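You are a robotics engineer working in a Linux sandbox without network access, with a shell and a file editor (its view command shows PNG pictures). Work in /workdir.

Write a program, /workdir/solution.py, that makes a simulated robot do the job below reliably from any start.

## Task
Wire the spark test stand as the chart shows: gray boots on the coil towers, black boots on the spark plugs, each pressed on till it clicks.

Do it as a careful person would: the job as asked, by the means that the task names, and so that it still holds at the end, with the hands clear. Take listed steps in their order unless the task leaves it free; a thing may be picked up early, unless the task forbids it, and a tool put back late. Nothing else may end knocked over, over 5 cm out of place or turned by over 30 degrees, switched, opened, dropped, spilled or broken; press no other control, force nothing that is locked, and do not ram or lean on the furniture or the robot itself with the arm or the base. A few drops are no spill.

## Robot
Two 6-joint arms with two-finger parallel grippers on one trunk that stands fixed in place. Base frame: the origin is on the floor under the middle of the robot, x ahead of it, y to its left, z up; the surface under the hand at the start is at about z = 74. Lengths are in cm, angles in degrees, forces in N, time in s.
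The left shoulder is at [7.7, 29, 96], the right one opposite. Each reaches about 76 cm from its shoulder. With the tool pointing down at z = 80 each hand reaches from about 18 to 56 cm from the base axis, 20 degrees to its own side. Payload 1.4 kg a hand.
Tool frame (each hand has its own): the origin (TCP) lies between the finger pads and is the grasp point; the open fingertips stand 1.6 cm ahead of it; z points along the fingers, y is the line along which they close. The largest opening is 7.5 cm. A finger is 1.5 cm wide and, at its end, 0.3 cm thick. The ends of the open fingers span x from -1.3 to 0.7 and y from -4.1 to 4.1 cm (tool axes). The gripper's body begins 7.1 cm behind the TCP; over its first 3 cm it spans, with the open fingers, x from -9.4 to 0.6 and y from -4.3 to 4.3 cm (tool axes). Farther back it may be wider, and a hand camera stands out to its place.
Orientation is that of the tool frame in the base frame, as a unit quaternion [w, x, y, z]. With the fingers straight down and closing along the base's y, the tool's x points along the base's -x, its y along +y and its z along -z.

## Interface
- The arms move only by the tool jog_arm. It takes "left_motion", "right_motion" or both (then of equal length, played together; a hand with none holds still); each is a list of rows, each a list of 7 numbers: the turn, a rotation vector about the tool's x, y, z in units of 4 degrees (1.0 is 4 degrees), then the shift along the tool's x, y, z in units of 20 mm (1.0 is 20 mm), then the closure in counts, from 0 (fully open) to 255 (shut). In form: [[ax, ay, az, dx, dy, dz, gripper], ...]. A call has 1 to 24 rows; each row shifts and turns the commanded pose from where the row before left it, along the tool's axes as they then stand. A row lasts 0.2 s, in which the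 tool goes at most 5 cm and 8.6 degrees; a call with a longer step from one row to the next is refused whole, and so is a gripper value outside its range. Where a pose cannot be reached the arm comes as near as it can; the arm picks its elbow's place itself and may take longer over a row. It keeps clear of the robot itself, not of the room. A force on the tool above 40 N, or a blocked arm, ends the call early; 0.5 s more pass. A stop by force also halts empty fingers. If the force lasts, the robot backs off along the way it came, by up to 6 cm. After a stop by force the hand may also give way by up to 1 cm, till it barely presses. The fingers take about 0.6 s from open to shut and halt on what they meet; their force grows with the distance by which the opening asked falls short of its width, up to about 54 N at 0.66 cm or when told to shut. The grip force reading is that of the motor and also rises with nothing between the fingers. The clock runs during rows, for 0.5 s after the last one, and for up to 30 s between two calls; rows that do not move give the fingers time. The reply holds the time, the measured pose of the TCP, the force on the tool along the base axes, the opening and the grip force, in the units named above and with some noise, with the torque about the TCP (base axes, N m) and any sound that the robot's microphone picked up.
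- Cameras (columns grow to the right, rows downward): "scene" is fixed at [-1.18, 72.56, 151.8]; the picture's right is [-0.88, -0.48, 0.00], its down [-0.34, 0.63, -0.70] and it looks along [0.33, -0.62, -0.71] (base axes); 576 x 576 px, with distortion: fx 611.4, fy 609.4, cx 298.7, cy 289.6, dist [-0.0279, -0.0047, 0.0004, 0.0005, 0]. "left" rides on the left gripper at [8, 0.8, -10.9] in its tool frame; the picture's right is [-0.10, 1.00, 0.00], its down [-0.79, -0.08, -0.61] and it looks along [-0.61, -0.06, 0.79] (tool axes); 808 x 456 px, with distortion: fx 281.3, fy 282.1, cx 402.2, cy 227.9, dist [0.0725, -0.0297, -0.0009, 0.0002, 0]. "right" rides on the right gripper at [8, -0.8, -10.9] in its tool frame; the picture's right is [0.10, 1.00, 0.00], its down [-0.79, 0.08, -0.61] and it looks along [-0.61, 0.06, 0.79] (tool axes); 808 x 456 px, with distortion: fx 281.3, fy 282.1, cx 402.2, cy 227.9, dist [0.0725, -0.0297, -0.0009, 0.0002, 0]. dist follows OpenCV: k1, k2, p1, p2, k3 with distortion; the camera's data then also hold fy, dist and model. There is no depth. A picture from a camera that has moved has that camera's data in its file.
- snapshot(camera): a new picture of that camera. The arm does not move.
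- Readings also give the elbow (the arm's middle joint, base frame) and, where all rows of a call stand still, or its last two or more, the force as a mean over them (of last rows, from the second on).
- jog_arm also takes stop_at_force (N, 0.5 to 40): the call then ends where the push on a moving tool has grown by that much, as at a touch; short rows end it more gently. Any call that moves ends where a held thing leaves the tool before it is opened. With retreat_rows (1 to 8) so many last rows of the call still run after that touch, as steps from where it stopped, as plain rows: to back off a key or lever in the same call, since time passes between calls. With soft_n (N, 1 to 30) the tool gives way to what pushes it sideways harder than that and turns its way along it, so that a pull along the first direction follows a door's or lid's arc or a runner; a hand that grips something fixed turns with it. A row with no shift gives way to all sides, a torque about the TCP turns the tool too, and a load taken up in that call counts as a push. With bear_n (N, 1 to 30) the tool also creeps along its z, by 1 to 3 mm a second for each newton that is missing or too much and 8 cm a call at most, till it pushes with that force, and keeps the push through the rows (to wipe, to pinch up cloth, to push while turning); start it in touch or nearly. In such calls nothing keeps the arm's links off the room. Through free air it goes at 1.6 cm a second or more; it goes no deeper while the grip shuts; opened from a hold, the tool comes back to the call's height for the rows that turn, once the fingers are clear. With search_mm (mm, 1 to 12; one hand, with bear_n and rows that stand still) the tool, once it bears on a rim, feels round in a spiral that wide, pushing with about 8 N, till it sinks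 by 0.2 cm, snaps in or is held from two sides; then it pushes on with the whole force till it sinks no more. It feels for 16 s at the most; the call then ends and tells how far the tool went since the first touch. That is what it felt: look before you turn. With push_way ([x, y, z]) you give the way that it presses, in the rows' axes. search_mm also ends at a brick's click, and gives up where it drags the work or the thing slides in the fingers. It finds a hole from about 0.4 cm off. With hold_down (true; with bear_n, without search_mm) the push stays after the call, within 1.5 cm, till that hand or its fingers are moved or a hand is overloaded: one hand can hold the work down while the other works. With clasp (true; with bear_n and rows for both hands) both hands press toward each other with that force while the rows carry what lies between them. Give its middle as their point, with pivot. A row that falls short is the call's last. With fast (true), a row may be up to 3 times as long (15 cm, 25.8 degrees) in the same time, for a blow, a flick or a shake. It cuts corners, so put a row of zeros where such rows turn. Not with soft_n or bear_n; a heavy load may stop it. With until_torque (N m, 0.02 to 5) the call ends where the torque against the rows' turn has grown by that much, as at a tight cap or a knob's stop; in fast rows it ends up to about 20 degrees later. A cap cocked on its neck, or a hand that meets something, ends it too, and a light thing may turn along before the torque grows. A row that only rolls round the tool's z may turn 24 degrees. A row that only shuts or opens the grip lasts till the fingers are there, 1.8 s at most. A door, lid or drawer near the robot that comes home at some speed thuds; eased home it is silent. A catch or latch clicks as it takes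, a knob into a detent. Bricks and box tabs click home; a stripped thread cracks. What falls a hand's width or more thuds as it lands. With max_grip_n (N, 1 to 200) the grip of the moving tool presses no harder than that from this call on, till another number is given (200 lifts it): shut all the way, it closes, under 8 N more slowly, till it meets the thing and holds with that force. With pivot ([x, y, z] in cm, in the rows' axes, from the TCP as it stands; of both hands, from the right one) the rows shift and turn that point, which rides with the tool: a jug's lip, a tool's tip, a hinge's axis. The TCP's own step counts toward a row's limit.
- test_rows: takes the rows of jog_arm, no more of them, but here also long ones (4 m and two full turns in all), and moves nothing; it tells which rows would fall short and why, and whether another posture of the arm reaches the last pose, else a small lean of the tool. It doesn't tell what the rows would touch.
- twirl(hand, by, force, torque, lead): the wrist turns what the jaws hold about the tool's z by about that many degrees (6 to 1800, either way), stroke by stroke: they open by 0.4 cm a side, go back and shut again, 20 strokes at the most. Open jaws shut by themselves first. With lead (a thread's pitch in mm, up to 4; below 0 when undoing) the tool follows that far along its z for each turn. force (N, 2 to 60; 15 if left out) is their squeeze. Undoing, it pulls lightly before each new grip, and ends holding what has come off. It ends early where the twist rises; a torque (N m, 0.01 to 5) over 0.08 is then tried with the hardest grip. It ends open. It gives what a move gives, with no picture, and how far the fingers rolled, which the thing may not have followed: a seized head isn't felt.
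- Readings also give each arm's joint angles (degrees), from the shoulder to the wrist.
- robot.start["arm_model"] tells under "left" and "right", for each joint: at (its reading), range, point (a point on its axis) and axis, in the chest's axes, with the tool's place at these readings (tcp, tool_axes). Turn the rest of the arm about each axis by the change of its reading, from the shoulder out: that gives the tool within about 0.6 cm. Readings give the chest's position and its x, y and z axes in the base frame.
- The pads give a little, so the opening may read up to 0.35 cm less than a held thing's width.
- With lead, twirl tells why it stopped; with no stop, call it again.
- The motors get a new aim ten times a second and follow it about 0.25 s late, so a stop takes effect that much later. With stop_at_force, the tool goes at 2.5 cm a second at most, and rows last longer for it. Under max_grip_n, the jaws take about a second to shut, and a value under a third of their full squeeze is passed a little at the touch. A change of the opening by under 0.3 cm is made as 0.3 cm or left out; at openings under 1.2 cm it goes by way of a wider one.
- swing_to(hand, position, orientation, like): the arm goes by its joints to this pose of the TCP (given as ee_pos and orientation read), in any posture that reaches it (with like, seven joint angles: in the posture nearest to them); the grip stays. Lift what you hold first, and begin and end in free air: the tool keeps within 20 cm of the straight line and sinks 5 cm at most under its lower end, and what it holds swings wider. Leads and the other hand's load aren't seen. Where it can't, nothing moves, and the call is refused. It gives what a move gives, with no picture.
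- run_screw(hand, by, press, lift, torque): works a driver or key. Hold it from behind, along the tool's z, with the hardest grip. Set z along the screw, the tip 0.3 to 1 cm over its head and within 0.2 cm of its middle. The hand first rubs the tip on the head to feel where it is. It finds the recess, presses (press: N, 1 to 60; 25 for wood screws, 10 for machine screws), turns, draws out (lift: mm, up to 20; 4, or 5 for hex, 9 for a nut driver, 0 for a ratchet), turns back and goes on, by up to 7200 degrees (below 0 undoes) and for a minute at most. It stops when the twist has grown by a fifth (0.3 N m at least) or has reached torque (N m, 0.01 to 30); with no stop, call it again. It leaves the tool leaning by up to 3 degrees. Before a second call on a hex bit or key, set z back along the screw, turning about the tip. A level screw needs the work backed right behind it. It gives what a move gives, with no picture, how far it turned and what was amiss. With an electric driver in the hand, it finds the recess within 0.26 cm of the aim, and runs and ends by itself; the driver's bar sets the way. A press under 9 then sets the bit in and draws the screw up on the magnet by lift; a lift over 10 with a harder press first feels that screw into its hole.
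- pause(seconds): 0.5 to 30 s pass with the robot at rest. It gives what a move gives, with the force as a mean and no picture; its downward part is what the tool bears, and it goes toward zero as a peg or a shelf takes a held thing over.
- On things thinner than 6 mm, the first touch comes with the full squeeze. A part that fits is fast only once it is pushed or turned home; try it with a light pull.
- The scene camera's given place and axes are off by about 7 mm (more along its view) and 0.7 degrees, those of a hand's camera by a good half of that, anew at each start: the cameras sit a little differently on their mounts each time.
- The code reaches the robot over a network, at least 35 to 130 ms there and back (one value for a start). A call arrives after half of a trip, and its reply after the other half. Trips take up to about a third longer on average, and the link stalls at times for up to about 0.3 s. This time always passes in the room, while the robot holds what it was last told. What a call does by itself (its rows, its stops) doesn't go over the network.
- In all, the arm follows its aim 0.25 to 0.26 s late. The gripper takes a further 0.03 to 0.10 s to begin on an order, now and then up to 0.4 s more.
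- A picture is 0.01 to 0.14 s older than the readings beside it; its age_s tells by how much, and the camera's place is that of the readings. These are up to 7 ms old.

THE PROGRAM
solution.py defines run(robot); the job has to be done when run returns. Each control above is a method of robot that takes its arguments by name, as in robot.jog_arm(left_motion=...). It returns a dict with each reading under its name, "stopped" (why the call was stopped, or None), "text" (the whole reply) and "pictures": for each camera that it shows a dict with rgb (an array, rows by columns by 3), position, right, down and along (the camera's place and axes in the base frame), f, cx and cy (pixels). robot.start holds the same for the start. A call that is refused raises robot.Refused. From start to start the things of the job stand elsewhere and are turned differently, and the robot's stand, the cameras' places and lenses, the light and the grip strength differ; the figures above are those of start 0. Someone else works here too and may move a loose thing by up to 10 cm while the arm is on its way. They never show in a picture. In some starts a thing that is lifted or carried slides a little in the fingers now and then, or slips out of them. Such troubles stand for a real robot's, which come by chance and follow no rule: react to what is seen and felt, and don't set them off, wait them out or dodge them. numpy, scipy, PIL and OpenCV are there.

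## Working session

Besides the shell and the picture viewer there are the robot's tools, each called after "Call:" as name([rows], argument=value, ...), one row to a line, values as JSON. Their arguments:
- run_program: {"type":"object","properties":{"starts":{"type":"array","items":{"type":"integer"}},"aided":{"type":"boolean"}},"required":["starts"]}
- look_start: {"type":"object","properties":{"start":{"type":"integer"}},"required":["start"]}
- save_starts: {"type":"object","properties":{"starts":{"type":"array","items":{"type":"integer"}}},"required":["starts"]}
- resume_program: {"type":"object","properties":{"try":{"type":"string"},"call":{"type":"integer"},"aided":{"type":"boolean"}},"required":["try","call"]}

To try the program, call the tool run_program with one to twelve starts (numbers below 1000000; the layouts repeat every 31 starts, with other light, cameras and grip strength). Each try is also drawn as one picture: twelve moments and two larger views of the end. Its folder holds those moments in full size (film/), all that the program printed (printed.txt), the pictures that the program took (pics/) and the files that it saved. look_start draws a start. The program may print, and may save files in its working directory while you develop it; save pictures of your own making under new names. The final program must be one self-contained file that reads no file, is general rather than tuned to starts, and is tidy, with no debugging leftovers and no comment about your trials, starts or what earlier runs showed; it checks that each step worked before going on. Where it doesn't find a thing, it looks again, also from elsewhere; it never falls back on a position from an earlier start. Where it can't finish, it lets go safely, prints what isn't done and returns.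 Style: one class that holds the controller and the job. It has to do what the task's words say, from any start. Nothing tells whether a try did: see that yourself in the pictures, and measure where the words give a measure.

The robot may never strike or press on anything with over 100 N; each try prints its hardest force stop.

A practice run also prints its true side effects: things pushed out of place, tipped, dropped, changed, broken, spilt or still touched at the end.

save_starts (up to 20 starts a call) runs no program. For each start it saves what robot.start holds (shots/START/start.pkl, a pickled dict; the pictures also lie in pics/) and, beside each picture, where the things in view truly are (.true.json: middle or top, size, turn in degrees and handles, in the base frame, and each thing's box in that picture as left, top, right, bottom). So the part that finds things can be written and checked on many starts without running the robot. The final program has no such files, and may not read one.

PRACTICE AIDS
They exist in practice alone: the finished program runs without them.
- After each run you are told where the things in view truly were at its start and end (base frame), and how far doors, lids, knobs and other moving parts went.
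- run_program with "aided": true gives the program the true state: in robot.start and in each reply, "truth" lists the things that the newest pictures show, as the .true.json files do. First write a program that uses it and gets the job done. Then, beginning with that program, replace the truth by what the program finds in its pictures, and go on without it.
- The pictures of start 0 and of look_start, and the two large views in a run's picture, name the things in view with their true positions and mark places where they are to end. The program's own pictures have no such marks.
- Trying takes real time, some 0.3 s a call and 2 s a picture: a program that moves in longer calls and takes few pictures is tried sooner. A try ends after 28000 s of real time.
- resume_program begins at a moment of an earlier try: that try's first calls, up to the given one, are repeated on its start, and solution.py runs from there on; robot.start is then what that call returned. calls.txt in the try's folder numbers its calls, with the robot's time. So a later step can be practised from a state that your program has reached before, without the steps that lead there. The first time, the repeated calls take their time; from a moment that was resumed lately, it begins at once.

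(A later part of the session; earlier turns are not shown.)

```bash
cd /workdir; sed -n 400,800p src/j_job.py
```

```text
            raise RuntimeError("the stand can't be made out")
        if boot.merit < 0.4 and not post_is_bare(view, expected):
            return expected
        mouth = along(boot, length_of(boot.kind)) - tip_of(post)
        if boot.merit < 0.4 or np.hypot(mouth[1], mouth[2] / 2) > 0.7:
            self.forget(post)
            raise RuntimeError(f"the boot has come off {post}")
        self.depths[post] = mouth[0]
        return boot

    def forget(self, post):
        self.places = {boot: place for boot, place in self.places.items() if place != post}
        del self.depths[post]

    # ---- handling boots

    def approach(self, boot, source, post, lean=0.0):
        """Open the hand above a boot, on the table or on a source post, so that it can go on to another post."""
        plan = self.plan(boot, source, post, lean)
        if plan.cost > BLOCKED:
            raise RuntimeError("the hand can't get at the boot")
        self.use(plan.hand)
        self.open_to(OPENING[boot.kind])
        rolled = levelled(boot) @ plan.roll
        self.travel(lifted(rolled @ plan.grip, rolled, 5))
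        return plan

    def squeeze(self, least, most):
        """Shut the fingers; returns whether they press on something of such a width."""
        self.open_to(0)
        return least < self.gap() < most and self.reply[self.hand + "_gripper_force"] > 15

    def grip(self, boot):
        before = carried(inverse(self.tool()), boot)
        if along(before, STATION[boot.kind])[2] > 1.6:
            raise RuntimeError("the fingers didn't get down beside the boot")
        if not self.squeeze(0.8, 2.3):
            raise RuntimeError("the fingers missed the boot")
        self.held, self.trail = gripped(before), [self.joints()]

    def pick_up(self, boot, post, lean=0.0):
        """Take a boot from the table, finding it anew on the way down."""
        self.spurned.append(along(boot, 2.0))
        plan = self.approach(boot, None, post, lean)
        propped = is_propped(boot)
        for height in (2.2, 0, None):
            view = self.look()
            seen = fit_boot(view, loosened(boot, 3, 0.2) if propped else on_table(view, boot, 0.3))
            if height and not (seen.merit > 0.5 and shade_fits(view, seen, 0.1)):
                seen = look_alike(view, boot)
            if seen and seen.merit > 0.5:
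                self.loose = [carried(frame(origin=along(seen, 1.5) - along(boot, 1.5)), other) for other in self.loose]
                boot = seen
            elif not behind_cable(view, boot):
                raise RuntimeError("the boot isn't where it was seen")
            if height:
                self.cables = cable_balls(view, boot)
                plan = self.plan(boot, None, post, lean, same_hand=True)
                if plan.cost > BLOCKED:
                    raise RuntimeError("the hand can't get at the boot")
            if height is not None:
                rolled = levelled(boot) @ plan.roll
                room = self.finger_room(rolled @ plan.grip, boot)[:, 0]
                goal = rolled @ plan.grip @ frame(origin=SIDESTEPS[(room - 0.3 * abs(SIDESTEPS)).argmax()] * Y)
                self.reach(off_table(lifted(goal, rolled, height), self.gap(), 0.15), stop_at_force=TOUCH)
        self.grip(boot)
        self.follow([self.joints_at(lifted(self.tool(), rolled, 4))])
        if self.gap() < 0.8:
            raise RuntimeError("the boot has slipped")
        self.spurned.pop()

    def pinch(self, boot, plan):
        """Take a boot's lead by its cable and lift that a little."""
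        if plan.cost > BLOCKED:
            raise RuntimeError("the hand can't get at the lead")
        self.spurned.append(plan.cable[2])
        self.open_to(OPENING["cable"])
        self.travel(frame(origin=4 * Z) @ plan.pose)
        view, shifts = self.look(), np.outer(np.arange(-1.5, 1.51, 0.1), unit(plan.pose[:3, 1] * [1, 1, 0]))
        misfit = np.nan_to_num(off_cable(view, plan.cable + shifts[:, None]), nan=0.5) @ [0.1, 0.25, 0.3, 0.25, 0.1]
        best = (misfit + 0.1 * (shifts ** 2).sum(axis=1)).argmin()
        if misfit[best] > 0.4:
            raise RuntimeError("the cable isn't where it was seen")
        goal = frame(origin=shifts[best]) @ plan.pose
        self.reach(frame(origin=0.8 * Z) @ goal, 0.2)
        sunk = frame(origin=(-1.2 if plan.cable[2, 2] < 0.5 else -0.5) * Z) @ goal
        self.drive([self.joints_at(sunk) + self.trim[self.hand]], stop_at_force=TOUCH)
        self.drive([self.joints()])
        if not self.squeeze(0.12, 1.3):
            raise RuntimeError("the fingers missed the cable")
        self.held, self.trail = carried(inverse(self.tool()), boot), [self.joints()]
        self.follow([self.joints_at(frame(origin=2.5 * Z) @ self.tool())])
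        self.spurned.pop()

    def tow(self, lead, plan, lift):
        """Take a lead by its bend to where its gray boot is easier to take: along the table, or lifted clear of all."""
        self.pinch(next(iter(lead.boots.values())), plan)
        tool, lie = self.tool(), levelled(lead.boots["gray"]) if "gray" in lead.boots else lie_of(lead)
        options = np.array(list(itertools.product(range(-22, 15, 2), range(-20, 21, 2), np.radians([0, 15, -15, 30, -30]))))
        options = options[np.hypot(options[:, 0], options[:, 1]) > 5]
        shifts = options * [1, 1, 0]
        moves = np.array([frame(about(2, part * options[:, 2]), tool[:3, 3] + part * shifts) @ frame(origin=-tool[:3, 3])
                          for part in (0.3, 0.65, 1)])
        if lift:  # the lead hangs on edge, and is let down sideways so that it lies flat again
            aside = tool[:3, 1] * np.sign((lead.points.mean(axis=0) - tool[:3, 3]) @ tool[:3, 1])
            moves = np.array([moves[-1] @ frame(origin=4 * aside + 6 * Z), moves[-1]])
        outlines = lead.points[::4] @ np.swapaxes(moves[..., :3, :3], -1, -2) + moves[..., None, :3, 3]
        balls, retaken = self.obstacles(), moves[-1] @ lie @ frame(attitude(0, 15), [2.3, 0, 1])
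        cost = (self.strain(self.hand, moves[-2:] @ tool, 0.6, balls, 1.5).sum(axis=0)
                + np.minimum(self.strain(self.hand, retaken, 3.2, balls, 2.5), 4)
                + self.crowding(outlines, []).mean(axis=0) + (1 + 2 * lift) * self.crowding(outlines[-1], self.lying)
                + 2 * shortfall(41 - abs(retaken[:, 1, 3]), 8) + (1 + unit(shifts) @ lie[:3, 0]) * (not lift)
                + 0.02 * np.linalg.norm(shifts, axis=1) + 0.2 * abs(options[:, 2]))
        way = moves[:, cost.argmin()] @ tool
        if lift:
            self.travel(way[0], HANGING)
        self.follow([self.joints_at(pose) for pose in (*way, frame(origin=-1.5 * Z) @ way[-1])])
        self.release()

    def draw(self, boot, plan):
        """Shift a loose boot a little, by the cable just behind it."""
        self.use(plan.hand)
        self.pinch(boot, plan)
        self.drive([self.joints_at(frame(origin=plan.shift - Z) @ self.tool())])
        self.release()

    def pull_off(self, source, post):
        """Take the boot off a post."""
        if source in TOWERS:
            self.use(hand_at(side_of(source)))
        plan = self.approach(boot_on(source, self.depths[source]), source, post)
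        self.reach(levelled(self.see_on(source)) @ plan.roll @ plan.grip)
        self.grip(self.see_on(source))
        if self.slide(source, boot_on(source, 0).pose @ plan.roll, -0.7, 38) > 0:
            self.held = None
            raise RuntimeError("the boot wouldn't come off")
        self.forget(source)
        self.trail = [self.joints()]

    def check_held(self, post):
        """Look, and see how the boot lies in the fingers now, and that it can go on a post like that."""
        view = self.look()
        view.pose = self.mount[self.hand]
        seen = self.gap() > 0.7 and fit_held(view, self.held, self.gap())
        if not seen:
            raise RuntimeError("the boot has slipped")
        self.held = seen
        if self.post_strain(self.hand, post, self.grip_now()[None]).min() > 2 * BLOCKED:
            raise RuntimeError("the boot has turned in the fingers")

    def grip_now(self):
        return inverse(levelled(self.held) @ frame(about(0, np.pi)))

    def mouth(self, post):
        """Where the held boot's mouth is from a post's tip."""
        return apply(self.tool(), along(self.held, length_of(self.held.kind))) - tip_of(post)

    def slide(self, post, rolled, depth, most):
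        """Push or pull the held boot along a post to a depth, with a force that grows while it sticks."""
        hand, force, at = self.hand, 1.0, self.mouth(post)[0]
        way = np.sign(depth - at)
        self.clicked = False
        while way * (depth - at) > 0 and force < (most if at > 0.45 or way < 0 else 9) and not (self.clicked and way > 0):
            goal = frame(origin=(at + 0.35 * way) * X) @ rolled @ self.grip_now()
            target = self.joints_at(goal)
            point = apply(stand_pose(self.errors), tip_of(post))
            push = yielding(hand, target, point, way * force * stand_pose(self.errors)[:3, 0])
            if not self.drive([target + self.trim[hand] + push]):
                break
            gained = way * (self.mouth(post)[0] - at)
            at += way * gained
            force = max(force + (max(1.6, 0.2 * force) if gained < 0.2 else min(4 * (0.4 - gained), 0.8)), 0)
            level = frame(origin=(way * gained - 0.35 * way) * X) @ goal
            self.trim[hand] = np.clip(self.trim[hand] + 0.4 * (self.joints_at(level) - self.joints()),
                                      -TRIM_LIMIT, TRIM_LIMIT)
        self.drive([self.joints()])
        return self.mouth(post)[0]

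    def way_in(self, post):
        """Tool poses that bring a hanging lead down before a tower, slewed so that it misses the robot's platform."""
        side, room, y = side_of(post), self.errors[12] - PLATFORM[1, 0], tip_of(post)[1]
        if room < 17.5:  # the lead's bend has to swing in under the platform
            slew, y, low = 1.3, y + 8 * side, TOWER_Z + 0.3
            stops = [(slew, -6, y, HANGING), (slew, -6, y, low), (0, -5, y, low)]
        else:
            slew, y = np.arccos(min((room - 6.5) / 16.5, 1)), y + 4 * side
            stops = [(slew, -6, y, HANGING), (slew, -6, y, 9)]
        return [boot_pose(place, -side * angle) @ self.grip_now()
                for angle, *place in [(max(slew, 1.0), -6, 26 * side, HANGING), *stops]]

    def lay_down(self, side, roll=0.0):
        """Lay the held lead on a free spot; rolled far enough, it comes to lie on its other side."""
        spots = np.array(list(itertools.product(range(-7, 18, 2), side * np.arange(22, 39, 4), -side * np.radians([90, 70, 110, 45]))))
        poses, grip = boot_pose(np.c_[spots[:, :2], np.full(len(spots), 3 if roll else 1.6)], spots[:, 2]), self.grip_now()
        outline = np.array([(x, y * side, 0, 1) for x in range(-16, 6, 2) for y in (-2, 1.5, 5)])
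        low = poses @ frame(about(0, roll)) @ grip
        high = frame(origin=(HANGING - 3 - grip[2, 3] / 2) * Z + (11 if roll else 2) * side * poses[:, :3, 1]) @ low
        retaken = poses @ frame(attitude(0, 15), [2, 0, 1])
        strain = sum(self.strain(self.hand, ends, 3.2, self.obstacles(), 1.0) for ends in (low, high, retaken))
        best = (strain + self.crowding(outline @ np.swapaxes(poses, 1, 2), self.lying)
                + 0.01 * np.hypot(spots[:, 0] + 3, abs(spots[:, 1]) - 26)).argmin()
        self.travel(high[best], HANGING - 2)
        self.follow([self.joints_at(pose) for pose in (frame(origin=-7 * Z) @ high[best], low[best])])
        self.release()

    def release(self):
        """Open the fingers and draw the hand back."""
        self.held = None
        self.open_to(3.2)
        self.reach(self.tool() @ frame(origin=-2.5 * Z), 1)
        self.reach(frame(origin=3 * Z) @ self.tool(), 1)

    def line_up(self, post, rolled, shift):
        """Bring the held boot's mouth just before a post's tip, so much above it; returns whether it is there."""
        self.reach(frame(origin=-STAND_OFF * X) @ rolled @ self.grip_now(), 0.3, 2)
        for _ in range(3):
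            if not self.reply["stopped"]:
                self.reach(frame(origin=-0.6 * X) @ rolled @ self.grip_now(), 0.1, 4)
            if self.reply["stopped"]:
                raise RuntimeError("the hand met something before the post")
            self.check_held(post)
            miss = np.linalg.norm(self.mouth(post)[1:] - [0, shift])
            if miss < 0.17:
                break
        return miss < 0.35

    def put(self, post, home):
        """Carry the held boot to a post and press it on: till it clicks, or only so far that it hangs there."""
        kind = self.held.kind
        roll = ROLLS[self.post_strain(self.hand, post, self.grip_now()[None]).argmin()]
        rolled = boot_on(post, 0).pose @ roll
        before = frame(origin=-STAND_OFF * X) @ rolled @ self.grip_now()
        if kind == "black":
            self.travel(lifted(before, rolled, 3))
        else:
            self.travel(before, 0)
        self.check_held(post)
        for shift in (0, 0.2, -0.2, 0.4, -0.4):
            shifted = frame(origin=shift * Z) @ rolled
            if not self.line_up(post, shifted, shift):
                self.trim[self.hand] *= 0
                continue
            reached = self.slide(post, shifted, 3.2 if home else HUNG[kind], 48 if home else 17)
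            if self.clicked or (not home and reached > 0.8):
                self.depths[post] = SEATED[kind] if self.clicked else reached
                break
            self.slide(post, shifted, -0.5, 25)
        else:
            raise RuntimeError("the boot wouldn't go on")
        self.held = None
        self.open_to(OPENING[kind])
        self.reach(lifted(self.tool(), rolled, 5), 1)

    # ---- the job

    def fetch(self, post):
        """Bring a loose lead before a tower. One that lies awkwardly or upside down is first laid down anew."""
        side = side_of(post)
        for patience in (5, 4, 3, 2, 1, 0):
            lead = self.find_lead(post)
            upside_down = patience > 1 and "gray" in lead.boots and wing_of(lead) != side
            caught = patience > 1 and any(beneath(lead, other) > 0.4 for other in self.lying)
            if not (upside_down or caught) and self.bother(lead, post) < AWKWARD + 2 * (patience < 2):
                self.pick_up(lead.boots["gray"], post)
                first, *rest = self.way_in(post)
                self.travel(first, HANGING)
                return self.follow([self.joints_at(pose) for pose in rest])
            pinch = self.plan_pinch(lead)
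            if self.bother(lead, None) + 3 * caught > pinch.cost + (AWKWARD if upside_down else 0.4):
                self.tow(lead, pinch, caught)
            else:
                self.pick_up(lead.boots["gray"], None, -0.35 * side * upside_down)
                self.lay_down(side, 1.3 * side * upside_down)
        raise RuntimeError("no lead could be laid ready")

    def take_black(self, lead, post):
        """Pick up the black boot of a lead that is on its tower. If it lies awkwardly, it is first drawn aside."""
        def trouble(draw):
            flat = SimpleNamespace(kind="black", pose=boot_pose(along(boot, 2.1) * [1, 1, 0] + draw.shift + 0.88 * Z, heading_of(boot)))
            others = np.vstack([other.points for other in self.lying] + [99 * X])
            return (self.plan(flat, None, post).cost + 0.06 * np.linalg.norm(draw.shift) + 0.5 * draw.cost
                    + 2 * shortfall(apart(along(flat, np.arange(-3.0, 6)), others).min(), 2.5))

        for patience in (2, 1, 0):
            boot = self.find_black(lead)
            self.loose = [other for other in self.loose if other is not boot]
            cost = self.plan(boot, None, post).cost + 1.5 * is_propped(boot)
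            if cost < AWKWARD or not patience:
                break
            draw = min((self.plan_draw(boot, shift) for shift in DRAWS), key=trouble)
            if draw.cost > BLOCKED or trouble(draw) > cost - 0.2:
                break
            self.draw(boot, draw)
        self.pick_up(boot, post)

    def move(self, lead, post):
        """Bring one of a lead's boots to a post."""
        kind, source = kind_of(post), self.places.get((lead, kind_of(post)))
        if post in self.depths and post != source:
            raise RuntimeError("another boot is still on that post")
        if source:
            self.pull_off(source, post)
        elif kind == "black" and (lead, "gray") in self.places:
            self.take_black(lead, post)
        elif kind == "gray" and (lead, "black") not in self.places:
            self.fetch(post)
        else:
            raise RuntimeError("the gray boot isn't on its tower")
        try:
            self.put(post, post in (lead, WIRING[lead]))
        except RuntimeError:
            if source and self.gap() > 0.7:
                self.put(source, False)
                self.places[lead, kind] = source
            raise
        self.places[lead, kind] = post
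        self.see_on(post)

    def take_off(self, lead):
        """Lay a lead that is on the stand by one boot only back on the table."""
        posts = [post for (name, _), post in self.places.items() if name == lead]
        if len(posts) == 1:
            self.pull_off(posts[0], None)
            self.follow([self.joints_at(pose) for pose in self.way_in(posts[0])[::-1]])
            self.lay_down(side_of(lead))

    def let_go(self):
        """Put what the hand holds back where it came from, and lift the hand clear."""
        if self.held and self.gap() > 0.12:
            self.drive([joints + self.trim[self.hand] for joints in self.trail[::-1]], 2.5)
        self.release()

    def attempt(self, tries, step, *arguments):
        """Try a step so many times at most; returns whether it worked."""
        for _ in range(tries):
            try:
                step(*arguments)
                return True
            except (RuntimeError, self.robot.Refused) as trouble:
                print(f"{' '.join((step.__name__, *arguments))}: {trouble}")
                self.let_go()
        return False

    def wire(self, lead, posts):
        """Take a lead's boots to these posts in turn. A fresh lead that gives trouble is begun again."""
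        done = 0
        for _ in range(3):
            while done < len(posts) and self.attempt(2, self.move, lead, posts[done]):
                done += 1
            if done == len(posts):
                return
            if done == 1 and posts[0] in TOWERS:
                self.attempt(2, self.take_off, lead)
                done = int((lead, "gray") in self.places)

    def inspect(self):
        """Look along the stand, and note how deep each boot sits or that it is gone."""
        sights = {post: [] for post in self.depths}
        for y in (-12, -6, 0, 6, 12):
            self.use(hand_at(self.errors[13] + y))
            self.travel(self.viewpoint([1, y, 6], 0, 21), 17)
            view = self.look()
            for post in sights:
                if abs(tip_of(post)[1] - y) < 9:
                    expected = boot_on(post, self.depths[post])
                    boot = fit_boot(view, expected)
                    depth = along(boot, length_of(boot.kind))[0] - tip_of(post)[0]
                    sights[post].append((boot.merit, depth, view.share > 0 and post_is_bare(view, expected)))
        for post, seen in sights.items():
            merit, depth, _ = max(seen)
            if merit > 0.7:
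                self.depths[post] = depth
            elif all(bare for *_, bare in seen):
                self.forget(post)

    def undone(self):
        """Each lead and post where the boot isn't home."""
        return [(lead, post) for lead, plug in WIRING.items() for post in (lead, plug)
                if self.places.get((lead, kind_of(post))) != post or self.depths[post] < SEATED[kind_of(post)] - 0.4]

    def run(self):
        if self.attempt(2, self.calibrate_hands):
            for lead, posts in (entry.split(":") for entry in MOVES.split()):
                self.wire(lead, posts)
            self.attempt(2, self.inspect)
            for lead, post in self.undone():
                self.attempt(2, self.move, lead, post)
            self.attempt(3, self.park)
        missing = ", ".join(f"the {kind_of(post)} boot of lead {lead} on {post}" for lead, post in self.undone())
        print(f"Not done: {missing}." if missing else "All leads are wired.")


def run(robot):
    SparkStandWirer(robot).run()
```

```bash
cd /workdir; cat src/c_arm.py src/d_hand.py src/f_cables.py; cat dev/wrap.py
```

```text
# --------------------------------------------------------------- kinematics

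HANDS = {"left": 1, "right": -1}
DOWN = np.diag([-1.0, 1.0, -1.0])
BASE = np.array([6.0, 30.0, 96.0])
WRIST = np.array([-4.42, 0.0, -16.62])
SHOULDER, UPPER_ARM, FOREARM, LINK, CROOK = 2.0, 26.4, 25.22, 7.4, np.radians(13.76)
STIFFNESS = 100 * np.array([400, 600, 600, 24, 15, 10.0])  # N cm per rad
LIMITS = np.radians([[-148, 173], [-88, 118], [2, 175], [-88, 85], [2, 178], [-118, 118]])


def about(axis, angles):
    """Rotation matrices about a coordinate axis (0, 1 or 2), for any array of angles."""
    angles = np.asarray(angles, float)
    i, j = (axis + 1) % 3, (axis + 2) % 3
    matrices = np.zeros(angles.shape + (3, 3))
    matrices[..., axis, axis] = 1
    matrices[..., i, i] = matrices[..., j, j] = np.cos(angles)
    matrices[..., j, i], matrices[..., i, j] = np.sin(angles), -np.sin(angles)
    return matrices


def attitude(yaw=0.0, pitch=0.0, roll=0.0):
    """Tool axes: fingers down, tipped ahead by pitch, leant about the heading by roll (degrees)."""
    return about(2, np.radians(yaw)) @ about(0, np.radians(roll)) @ about(1, -np.radians(pitch)) @ DOWN


def mirrored(hand, poses):
    """The right arm is the mirror image of the left one."""
    flip = np.array([1, HANDS[hand], 1, 1])
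    return poses * flip * flip[:, None]


def joints_for(hand, poses, errors=0.0):
    """Joint readings for tool poses, and how far (rad) they stay from a limit; negative out of reach."""
    poses = mirrored(hand, poses)
    wrist = poses[..., :3, 3] + poses[..., :3, :3] @ WRIST - BASE
    azimuth = np.arctan2(wrist[..., 1], wrist[..., 0])
    local = about(2, -azimuth) @ poses[..., :3, :3] @ DOWN
    dip = np.arctan2(local[..., 0, 2], local[..., 2, 2])
    out = np.hypot(wrist[..., 0], wrist[..., 1]) - SHOULDER + LINK * np.sin(dip)
    up = wrist[..., 2] + LINK * np.cos(dip)
    cosine = (out ** 2 + up ** 2 - UPPER_ARM ** 2 - FOREARM ** 2) / (2 * UPPER_ARM * FOREARM)
    bend = np.arccos(np.clip(cosine, -1, 1))
    lift = np.arctan2(out, up) - np.arctan2(FOREARM * np.sin(bend), UPPER_ARM + FOREARM * np.cos(bend))
    joints = np.stack([-azimuth, lift, bend + CROOK, np.pi + dip - lift - bend - CROOK,
                       np.arccos(np.clip(local[..., 1, 2], -1, 1)),
                       np.arctan2(local[..., 1, 0], local[..., 1, 1])], axis=-1) - errors
    room = np.minimum(joints - LIMITS[:, 0], LIMITS[:, 1] - joints).min(axis=-1)
    return joints, np.minimum(room, 3 * (0.97 - cosine))


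def chain(hand, joints):
    """Tool pose for joint angles, with each joint's axis and a point on it."""
    heading = about(2, -joints[0])
    slopes = np.cumsum(joints[1:4]) - [0, CROOK, 0]
    links = np.array([UPPER_ARM, FOREARM, LINK])[:, None] * np.stack([np.sin(slopes), 0 * slopes, np.cos(slopes)], 1)
    knees = BASE + np.cumsum(np.vstack([SHOULDER * X, links]), axis=0) @ heading.T
    dipped = heading @ about(1, slopes[2] - np.pi)
    leant = dipped @ about(0, joints[4] - np.pi / 2)
    axes = leant @ about(2, joints[5]) @ DOWN
    flip = np.array([1, HANDS[hand], 1])
    spins = np.array([-Z, heading[:, 1], heading[:, 1], heading[:, 1], dipped[:, 0], leant[:, 2]])
    return (mirrored(hand, frame(axes, knees[3] - axes @ WRIST)), spins * flip * HANDS[hand],
            np.vstack([BASE, knees, knees[3]]) * flip)


def yielding(hand, joints, point, force):
    """How far the soft joints must be commanded beyond their angles to exert a force at a point."""
    _, spins, origins = chain(hand, joints)
    return np.cross(spins, point - origins) @ force / STIFFNESS


def joint_path(hand, stops, stride):
    """Joint angles from stop to stop, in steps that shift the tool by a stride at most."""
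    path = []
    for start, end in zip(stops, stops[1:]):
        poses = [chain(hand, joints)[0] for joints in np.linspace(start, end, 9)]
        turns, shifts = 8 * np.linalg.norm([step_of(inverse(a) @ b).reshape(2, 3) for a, b in zip(poses, poses[1:])],
                                           axis=2).max(axis=0)
        path += list(np.linspace(start, end, int(max(shifts / stride, turns / 0.12, abs(end - start).max() / 0.11)) + 2)[1:])
    return path


# -------------------------------------------------------------------- hand

FINGER_BACK = 0.68
FINGER = np.array([[1.36, -0.87, 0.25], [-1.38, -3.0, 0.75], [-5.3, -7.1, 2.45], [-7.1, -9.4, 2.45]])  # z, x, thickness


def finger_corners(gap, side):
    """Corners of a finger's cross-sections, from the tip to the root."""
    return np.array([[(x, side * (gap / 2 + y), z) for x in (FINGER_BACK, front) for y in (0, thickness)]
                     for z, front, thickness in FINGER])


def hand_mask(view, gap):
    """Where the hand shows in its own camera; the view's pose is in the tool frame."""
    solids = [np.array(list(itertools.product((-9.4, 0.8), (-4.5, 4.5), (-10.0, -6.2))))]
    for side in (1, -1):
        corners = finger_corners(gap, side)
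        solids += [corners[:2], corners[1:]]
    return covered(view, solids)


def finger_edges(view, gap):
    """Points on the fingers' outlines, their pixels, normals and the signs of their contrast."""
    outer = [(FINGER_BACK, 0.25, 1.36), (FINGER_BACK, 0.754, -1.38), (FINGER_BACK, 1.72, -3.67)]
    tip = [(FINGER_BACK, 0, 1.36), (FINGER_BACK, 0.25, 1.36)]
    inner = [(-0.87, 0.01, 1.31), (-2.59, 0.07, -0.7), (-4.17, 0.14, -3.3)]
    lines = [(outer, (14, 22), -Y), (tip, (3,), -Z), (inner, (8, 10), Y)]
    points, tangents, inward = [], [], []
    for side, (line, counts, way) in itertools.product((1, -1), lines):
        line = (np.array(line) + [0, gap / 2, 0]) * [1, side, 1]
        for start, end, count in zip(line, line[1:], counts):
            points.append(start + np.linspace(0.15, 0.85, count)[:, None] * (end - start))
            tangents.append(np.tile(unit(end - start), (count, 1)))
            inward.append(np.tile(way * [1, side, 1], (count, 1)))
    points = np.vstack(points)
    pixels, normals = normals_in(view, points, np.vstack(tangents))
    return points, pixels, normals, -np.sign(((project(view, points + 0.05 * np.vstack(inward)) - pixels) * normals).sum(1))


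def find_mount(shots, nominal):
    """The camera's true place on the tool, from the fingers' outlines in (view, gap) pairs."""
    shifts = np.array(list(itertools.product(*(np.arange(-r, r + 0.01, r / 11) for r in (1.2, 1.2, 2.2)))))
    score = 0
    for view, gap in shots:
        view.pose = nominal
        points, _, normals, signs = (part[::3] for part in finger_edges(view, gap))
        level = cv2.GaussianBlur(np.log(view.light + 15), (0, 0), 1.5)
        slope = np.dstack([cv2.Sobel(level, cv2.CV_32F, 1, 0), cv2.Sobel(level, cv2.CV_32F, 0, 1)])
        pixels = to_pixels(view, apply(inverse(nominal), points)[None] - shifts[:, None])
        score = score + np.tanh((sample(slope, pixels) * normals).sum(2) * signs).sum(1)
    mount = nominal @ frame(origin=shifts[score.argmax()])
    prior = np.diag(np.repeat((0.006, 0.6), 3) ** -2.0)
    for reach in (5, 3):
        parts = []
        for view, gap in shots:
            view.pose = mount
            points, pixels, normals, signs = finger_edges(view, gap)
            parts.append((-motion_jacobian(view, mount, points, normals),
                          *edge_peaks(view.light, pixels, normals, signs, reach, view.red)))
        step, _, weight = settle(*map(np.vstack, zip(*parts)), (2, 2, 1.5, 1, 1, 0.7, 0.7), prior,
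                                 step_of(inverse(mount) @ nominal), np.zeros(6))
        mount = mount @ nudge(step)
    return mount, float((weight > 0.5).mean())


# ------------------------------------------------------------------ cables

STEP, NODES = 0.8, 41
LYING = np.interp(np.arange(NODES), [0, 12, 28, 40], [0.95, 0.35, 0.35, 0.95])  # heights along a lead that lies flat
GIRTH = np.r_[1.0, 1, 1, 0.9, 0.7, [CABLE] * NODES, 0.7, 0.9, 1, 1, 1]  # radii along a lead, from mouth to mouth


def triangulated(boot, views):
    """A boot from one view, placed along its line of sight by the others."""
    sight = np.r_[0, 0, 0, unit(boot.eye - along(boot, 0.0)) @ boot.pose[:3, :3]]
    found, merits = copy(boot), [boot.merit]
    found.covariance = boot.covariance + 0.8 * np.outer(sight, sight)
    for view in views:
        hidden = flagged(view.hidden, project(view, along(found, np.array([-1.5, 0, 2])))).any()
        if np.linalg.norm(view.pose[:3, 3] - boot.eye) > 4 and not hidden:
            again = fit_boot(view, loosened(found, 2, 0.15))
            merits.append(again.merit)
            if again.merit > 0.6:
                found = again
    found.merit = np.mean(sorted(merits)[-2:])
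    return found


def off_cable(view, points):
    """From 0 for points on the middle of a cable in the picture to 1 for points clear of all red; NaN if unseen."""
    if not hasattr(view, "inset"):
        inside, outside = (cv2.distanceTransform(np.uint8(mask), cv2.DIST_L2, 5) for mask in (view.red, ~view.red))
        view.inset = cv2.GaussianBlur(inside - outside, (0, 0), 0.8)
    pixels, depth = project(view, points), (points - view.pose[:3, 3]) @ view.pose[:3, 2]
    miss = np.clip((CABLE - sample(view.inset, pixels) * depth / view.focal[0]) / 0.6, 0, 1)
    return np.where(flagged(view.hidden, pixels), np.nan, miss ** 1.5)


def trace(views, boot, others):
    """Points along a boot's cable and their misfit, by a beam search for a gently bent way to another boot."""
    random = np.random.default_rng(0)
    ends = np.array([along(other, 0.0) for other in others if other.kind != boot.kind] + [99 * Z])
    paths = along(boot, 0.0) + random.normal(0, [0.1, 0.1, 0.25], (60, 1, 3))
    ways, costs = np.tile(-boot.pose[:3, 0], (60, 1)), np.zeros(60)
    for node in range(1, NODES):
        parent = np.repeat(np.arange(len(costs)), 5000 // len(costs))
        supple = 0.16 + 0.24 * np.exp(-((node - NODES / 2) / 5) ** 4)
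        swerve = random.normal(0, [1.3, 1.3, 0.8], (len(parent), 3)) * random.uniform(0.1, 1.3, (len(parent), 1))
        way = unit(ways[parent] + supple * swerve)
        points = paths[parent, -1] + STEP * way
        misses = np.array([off_cable(view, points) for view in views])
        short = np.linalg.norm(points[:, None] - ends, axis=2).min(axis=1) - (NODES - node) * STEP
        cost = (costs[parent] + 0.12 * ((way - ways[parent]) ** 2 @ [1, 1, 2.5]) / supple ** 2
                + 2 * (np.nansum(misses, axis=0) + 0.3) / (np.isfinite(misses).sum(axis=0) + 0.5)
                + 0.03 * np.abs(points[:, 2] - LYING[node]) + 0.1 * np.clip(short, 0, 3) ** 2)
        order = np.argsort(cost)[:2500]
        cells = np.rint(np.c_[points * 2, way * 2.5])[order] @ 601.0 ** np.arange(6)[::-1]
        keep = order[np.sort(np.unique(cells, return_index=True)[1])[:250]]
        paths, ways, costs = np.concatenate([paths[parent[keep]], points[keep, None]], axis=1), way[keep], cost[keep]
    return paths[0], costs[0]


def apart(first, second):
    """Distances, as seen from above, between two sets of points."""
    return np.linalg.norm(first[:, None, :2] - second[None, :, :2], axis=2)


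def traced_leads(views, boots):
    """The leads that these boots belong to: each with its boots by kind, and points from mouth to mouth."""
    found, leads = [(*trace(views, boot, boots), boot) for boot in boots], []
    for cable, misfit, boot in sorted(found, key=lambda entry: entry[1] - 15 * entry[2].merit):
        overlaps = [(apart(cable, lead.points).min(axis=1) < 0.7).mean() + 0.35 * (lead.boots.get(boot.kind) is boot)
                    for lead in leads]
        if misfit > 45 or max(overlaps, default=0) > 0.6:
            continue
        misses = [np.linalg.norm(along(other, 0.0) - cable[-1]) + 9 * (other.kind == boot.kind) for other in boots]
        ends = [boots[np.argmin(misses)]] * int(min(misses) < 3)
        stations = STEP * np.arange(1, 6)
        beyond = along(ends[0], stations) if ends else cable[-1] + np.outer(stations, unit(cable[-1] - cable[-4]) * [1, 1, 0])
        points = np.vstack([along(boot, stations[::-1]), cable, beyond])
        glow = [np.where(off_cable(view, points) < 0.3,
                         np.log(sample(cv2.dilate(view.tint, np.ones((3, 3))), project(view, points)) + 9), np.nan)
                for view in views]
        leads.append(SimpleNamespace(boots={end.kind: end for end in ends + [boot]}, points=points, glow=np.array(glow)))
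    return leads


def beneath(lead, other):
    """From 0 to 1: how clearly a lead passes under another somewhere. It is lower there, and in the other's shadow."""
    distance, lower = apart(lead.points, other.points), other.points[:, 2] - lead.points[:, 2:]
    darker, signs = other.glow[:, None] - lead.glow[:, :, None], [0.0]
    for i, j in np.argwhere((distance == minimum_filter(distance, 7)) & (distance < 0.75) & (abs(lower) < 3.5)):
        near = (distance < 1.7) & np.outer(*(abs(np.arange(len(GIRTH)) - node) < 3 for node in (i, j)))
        signs.append(lower[i, j] / 1.5 + 20 * np.nansum(darker[:, near]) / (np.isfinite(darker[:, near]).sum() + 5))
    return np.tanh(max(signs)) * (lead is not other)


def lie_of(lead):
    """A level frame between a lead's boots; its x points away from the bend."""
    middle = lead.points[[2, -3]].mean(axis=0)
    way = middle - lead.points[20:31].mean(axis=0)
    return boot_pose([*middle[:2], 1.0], np.arctan2(way[1], way[0]))


def wing_of(lead):
    """To which side of its gray boot's heading a lead bends: 1 to the left, -1 to the right."""
    pose = lead.boots["gray"].pose
    order = 1 if np.linalg.norm(lead.points[5] - pose[:3, 3]) < np.linalg.norm(lead.points[-6] - pose[:3, 3]) else -1
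    ways = np.diff(lead.points[::order][13:-13], axis=0)
    return 1 if np.cross(ways[:-1], ways[1:])[:, 2].sum() < 0 else -1


# ================= development wrapper
import pickle, time, os, traceback
np.set_printoptions(precision=2, suppress=True, linewidth=220, legacy='1.25')
DEG = np.repeat([57.3, 1], 3)
def W(*a):
    with open('log.txt', 'a') as f: print(*a, file=f)
class Counting:
    def __init__(s, r): s.r = r; s.n = 0; s.start = r.start; s.Refused = r.Refused; s.pic = None
    def jog_arm(s, **k):
        s.n += 1; r = s.r.jog_arm(**k)
        x = [l for l in r['text'].split('\n') if not l.startswith(('t:', 'left_', 'right_', 'chest')) and 'joints allow' not in l and not l.startswith('stops so far')]
        if x or r['stopped']: W('      !! call', s.n, r['stopped'], x)
        return r
    def swing_to(s, **k):
        s.n += 1; W('      !! swing', s.n); return s.r.swing_to(**k)
    def snapshot(s, **k):
        s.n += 1; r = s.r.snapshot(**k); s.pic = r['pictures'][k['camera']]; s.truth = r.get('truth'); return r
def bdesc(b):
    a = b.pose[:3, 0]
    return f"{b.kind[0]}{along(b, length_of(b.kind) / 2)} yaw{np.degrees(np.arctan2(a[1], a[0])):.0f} up{np.degrees(np.arcsin(a[2])):.0f} m{getattr(b, 'merit', 0):.2f}"
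def pdesc(T):
    R = T[:3, :3] @ DOWN; e = Rotation.from_matrix(R).as_euler('ZXY', degrees=True)
    return f"{T[:3, 3]} y{e[0]:.0f} l{e[1]:.0f} p{-e[2]:.0f}"
FITS = []
_fit = fit_boot
def fit_boot(view, boot):
    f = _fit(view, boot); FITS.append((view.pose, boot, f)); return f
class Dev(SparkStandWirer):
    shot = 0; pending = None; quiet = False; op = -1
    def flush(s):
        if s.pending:
            d = s.pending; d['fits'] = FITS[-3:] if len(FITS) <= 3 else []; d['loose'] = s.loose if len(FITS) > 3 else []
            pickle.dump(d, open(f"v{d['n']:03d}.pkl", 'wb'))
        FITS.clear(); s.pending = None
    def look(s, view=None, gap=None, place=True):
        s.flush(); before = s.tool(); t = time.time()
        v = super().look(view, gap, place); s.shot += 1; v.share = getattr(v, 'share', -1)
        p = dict(s.robot.pic); p['rgb'] = cv2.imencode('.jpg', p['rgb'], [1, 97])[1]
        s.pending = dict(n=s.shot, pic=p, pose=v.pose.copy(), hand=s.hand, mount=s.mount[s.hand], gap=s.gap(), depths=dict(s.depths), held=s.held, expected=before @ s.mount[s.hand], truth=getattr(s.robot, "truth", None), errors=s.errors.copy(), share=v.share)
        W(f"    look {s.shot} c{s.robot.n} {s.hand[0]} share {v.share:.2f} at {pdesc(s.tool())} corr {(s.tool() - before)[:3, 3]} {np.degrees(turn_of(s.tool()[:3, :3] @ before[:3, :3].T))} gap {s.gap()} cpu {time.time() - t:.1f}")
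        return v
    def drive(s, stops, *a, **k):
        ok = super().drive(stops, *a, **k); s.drives = getattr(s, 'drives', 0) + 1
        if s.quiet is not False:
            h = s.hand; R = s.tool()[:3, :3] @ s.held.pose[:3, 0]
            W(f"      c{s.robot.n} mouth {s.mouth(s.quiet)} ax {np.degrees(R[1:])} F {s.reply[h + '_force']} lag {(s.aim[h] - s.reading(h))[:3, 3]} gap {s.gap()}")
        elif getattr(s, 'goal', None) is not None: s.tr.append(str((s.tool() - s.goal)[:3, 3]))
        return ok
    def reach(s, goal, *a, **k):
        s.goal, s.tr = goal, []; r = super().reach(goal, *a, **k); s.goal = None
        W(f"    reach c{s.robot.n} {pdesc(goal)} {' '.join(s.tr)} F {s.reply[s.hand + '_force']}"); return r
    def travel(s, goal, *a, **k):
        super().travel(goal, *a, **k); W(f"    travel c{s.robot.n} t{s.reply['t']:.0f} {s.hand[0]} {pdesc(goal)} err {(s.tool() - goal)[:3, 3]} q {np.degrees(s.joints()).round()}")
    def slide(s, post, rolled, depth, most):
        W('    slide', post, round(depth, 2)); s.quiet = post
        try: return super().slide(post, rolled, depth, most)
        finally: s.quiet = False
    def plan(s, boot, *a, **k):
        t = time.time(); p = super().plan(boot, *a, **k)
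        W(f"    plan {bdesc(boot)} -> {p.hand} cost {p.cost:.2f} grip {pdesc(p.roll @ p.grip)} cpu {time.time() - t:.1f}"); return p
    def survey(s, *a):
        t = time.time(); v = super().survey(*a); W('    loose', '; '.join(map(bdesc, s.loose))); s.views = v; return v
    def find_lead(s, post):
        l = super().find_lead(post); s.flush()
        pickle.dump(dict(best=l, lying=s.lying, loose=s.loose, shots=list(range(s.shot - len(s.views) + 1, s.shot + 1))), open(f'leads{s.shot:03d}.pkl', 'wb')); s.views = None
        W(f"    # LEAD look {s.shot} {bdesc(l.boots.get('gray') or l.boots['black'])} wing {'gray' in l.boots and wing_of(l)} ends {len(l.boots)} others {len(s.lying)}"); return l
    def find_black(s, lead):
        b = super().find_black(lead); s.views = None; W(f"    # BLACK look {s.shot} {bdesc(b)}"); return b
    def lay_down(s, *a):
        W('    # LAY', a); super().lay_down(*a)
    def plan_pinch(s, lead):
        p = super().plan_pinch(lead); W(f"    # PINCHPLAN cost {p.cost:.2f} {pdesc(p.pose)}"); return p
    def pinch(s, lead, plan):
        W(f"    # PINCH look {s.shot + 1}"); return super().pinch(lead, plan)
    def draw(s, boot, plan):
        W('    # DRAW', bdesc(boot), plan.shift, plan.hand, round(plan.cost, 2), pdesc(plan.pose)); super().draw(boot, plan)
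    def inspect(s):
        s.flush(); s.op += 1; W(f'== op {s.op} inspect look {s.shot + 1}')
        super().inspect(); W('    # INSPECT', ' '.join(f"{k}:{v:.2f}" for k, v in sorted(s.depths.items())))
    def follow(s, stops):
        try: super().follow(stops)
        finally:
            if s.held: W(f"    follow c{s.robot.n} {pdesc(s.tool())} F {s.reply[s.hand + '_force']} gap {s.gap()}")
    def open_to(s, gap):
        if gap == 0 and FITS: W('    boot', bdesc(FITS[-1][2]), s.versus(FITS[-1][2]))
        super().open_to(gap)
        if gap == 0: W('    squeeze gap', s.gap(), s.reply[s.hand + '_gripper_force'])
    def see_on(s, post):
        try: return super().see_on(post)
        finally: W('    seen', post, bdesc(FITS[-1][2]), 'mouth', along(FITS[-1][2], length_of(kind_of(post))) - tip_of(post))
    def let_go(s):
        import sys
        W('    # NOTE', f'c{s.robot.n} look {s.shot}', sys.exc_info()[1]); s.notes = getattr(s, 'notes', 0) + 1
        if s.notes >= 7: raise KeyboardInterrupt
        super().let_go()
    def calibrate_hands(s):
        if not RESUME: super().calibrate_hands()
    def versus(s, b):
        T = s.robot.truth
        if not T: return ''
        T = [t for t in (T['things'] if isinstance(T, dict) else T) if t['name'] == b.kind + ' boot']
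        if not T: return ''
        b = carried(stand_pose(s.errors), b); c = along(b, length_of(b.kind) / 2); t = min(T, key=lambda t: np.linalg.norm(c - t['centre']))
        return f"| est-true {c - t['centre']} up {np.degrees(np.arcsin(b.pose[2, 0])):.1f} tilt {t.get('tilt')}"
    def check_held(s, post):
        old = s.held; super().check_held(post); g = s.grip_now(); s.pending['held'] = s.held; s.pending['held0'] = old
        W(f"    held {'COVERED' if old is s.held else 'moved'} {np.linalg.norm(along(old, 4.5) - along(s.held, 4.5)):.2f} grip {pdesc(g)} mouth {apply(s.tool(), along(s.held, length_of(s.held.kind)))} {s.versus(carried(s.tool(), s.held))}")
    def wire(s, lead, posts):
        s.turn = getattr(s, 'turn', 0) + 1
        if s.turn <= getattr(s, 'skip', 0): return
        s.flush(); s.views = None
        pickle.dump({k: v for k, v in s.__dict__.items() if k not in ('robot', 'reply')} | dict(calls=s.robot.n), open(f'ck{s.op + 1:02d}.pkl', 'wb'))
        super().wire(lead, posts)
    def move(s, lead, post):
        s.flush(); s.op += 1
        W(f"== op {s.op} {lead}->{post} c{s.robot.n} t{s.reply['t']:.0f} real {time.time() - s.t0:.0f}")
        if s.op >= STOP: raise KeyboardInterrupt
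        super().move(lead, post)
def run(robot):
    r = Counting(robot)
    try:
        if RESUME:
            d = Dev.__new__(Dev); d.__dict__.update(pickle.load(open(RESUME, 'rb'))); d.robot, d.reply, r.n = r, robot.start, d.calls
            if 'left_ee_pos' not in d.reply: d.reply = robot.pause(seconds=0.5); r.n += 1
            d.t0 = time.time(); d.skip, d.turn = d.turn - 1, 0; d.run()
        else:
            d = Dev(r); d.t0 = time.time(); d.run()
    except KeyboardInterrupt: pass
    except Exception:
        W(traceback.format_exc()); print(traceback.format_exc().split('\n')[-2])
    d.flush(); W('== end', d.reply['t'], time.time() - d.t0); print('op', getattr(d, 'op', None), 't', d.reply['t'], 'real', round(time.time() - d.t0), len(d.depths), 'on')
```

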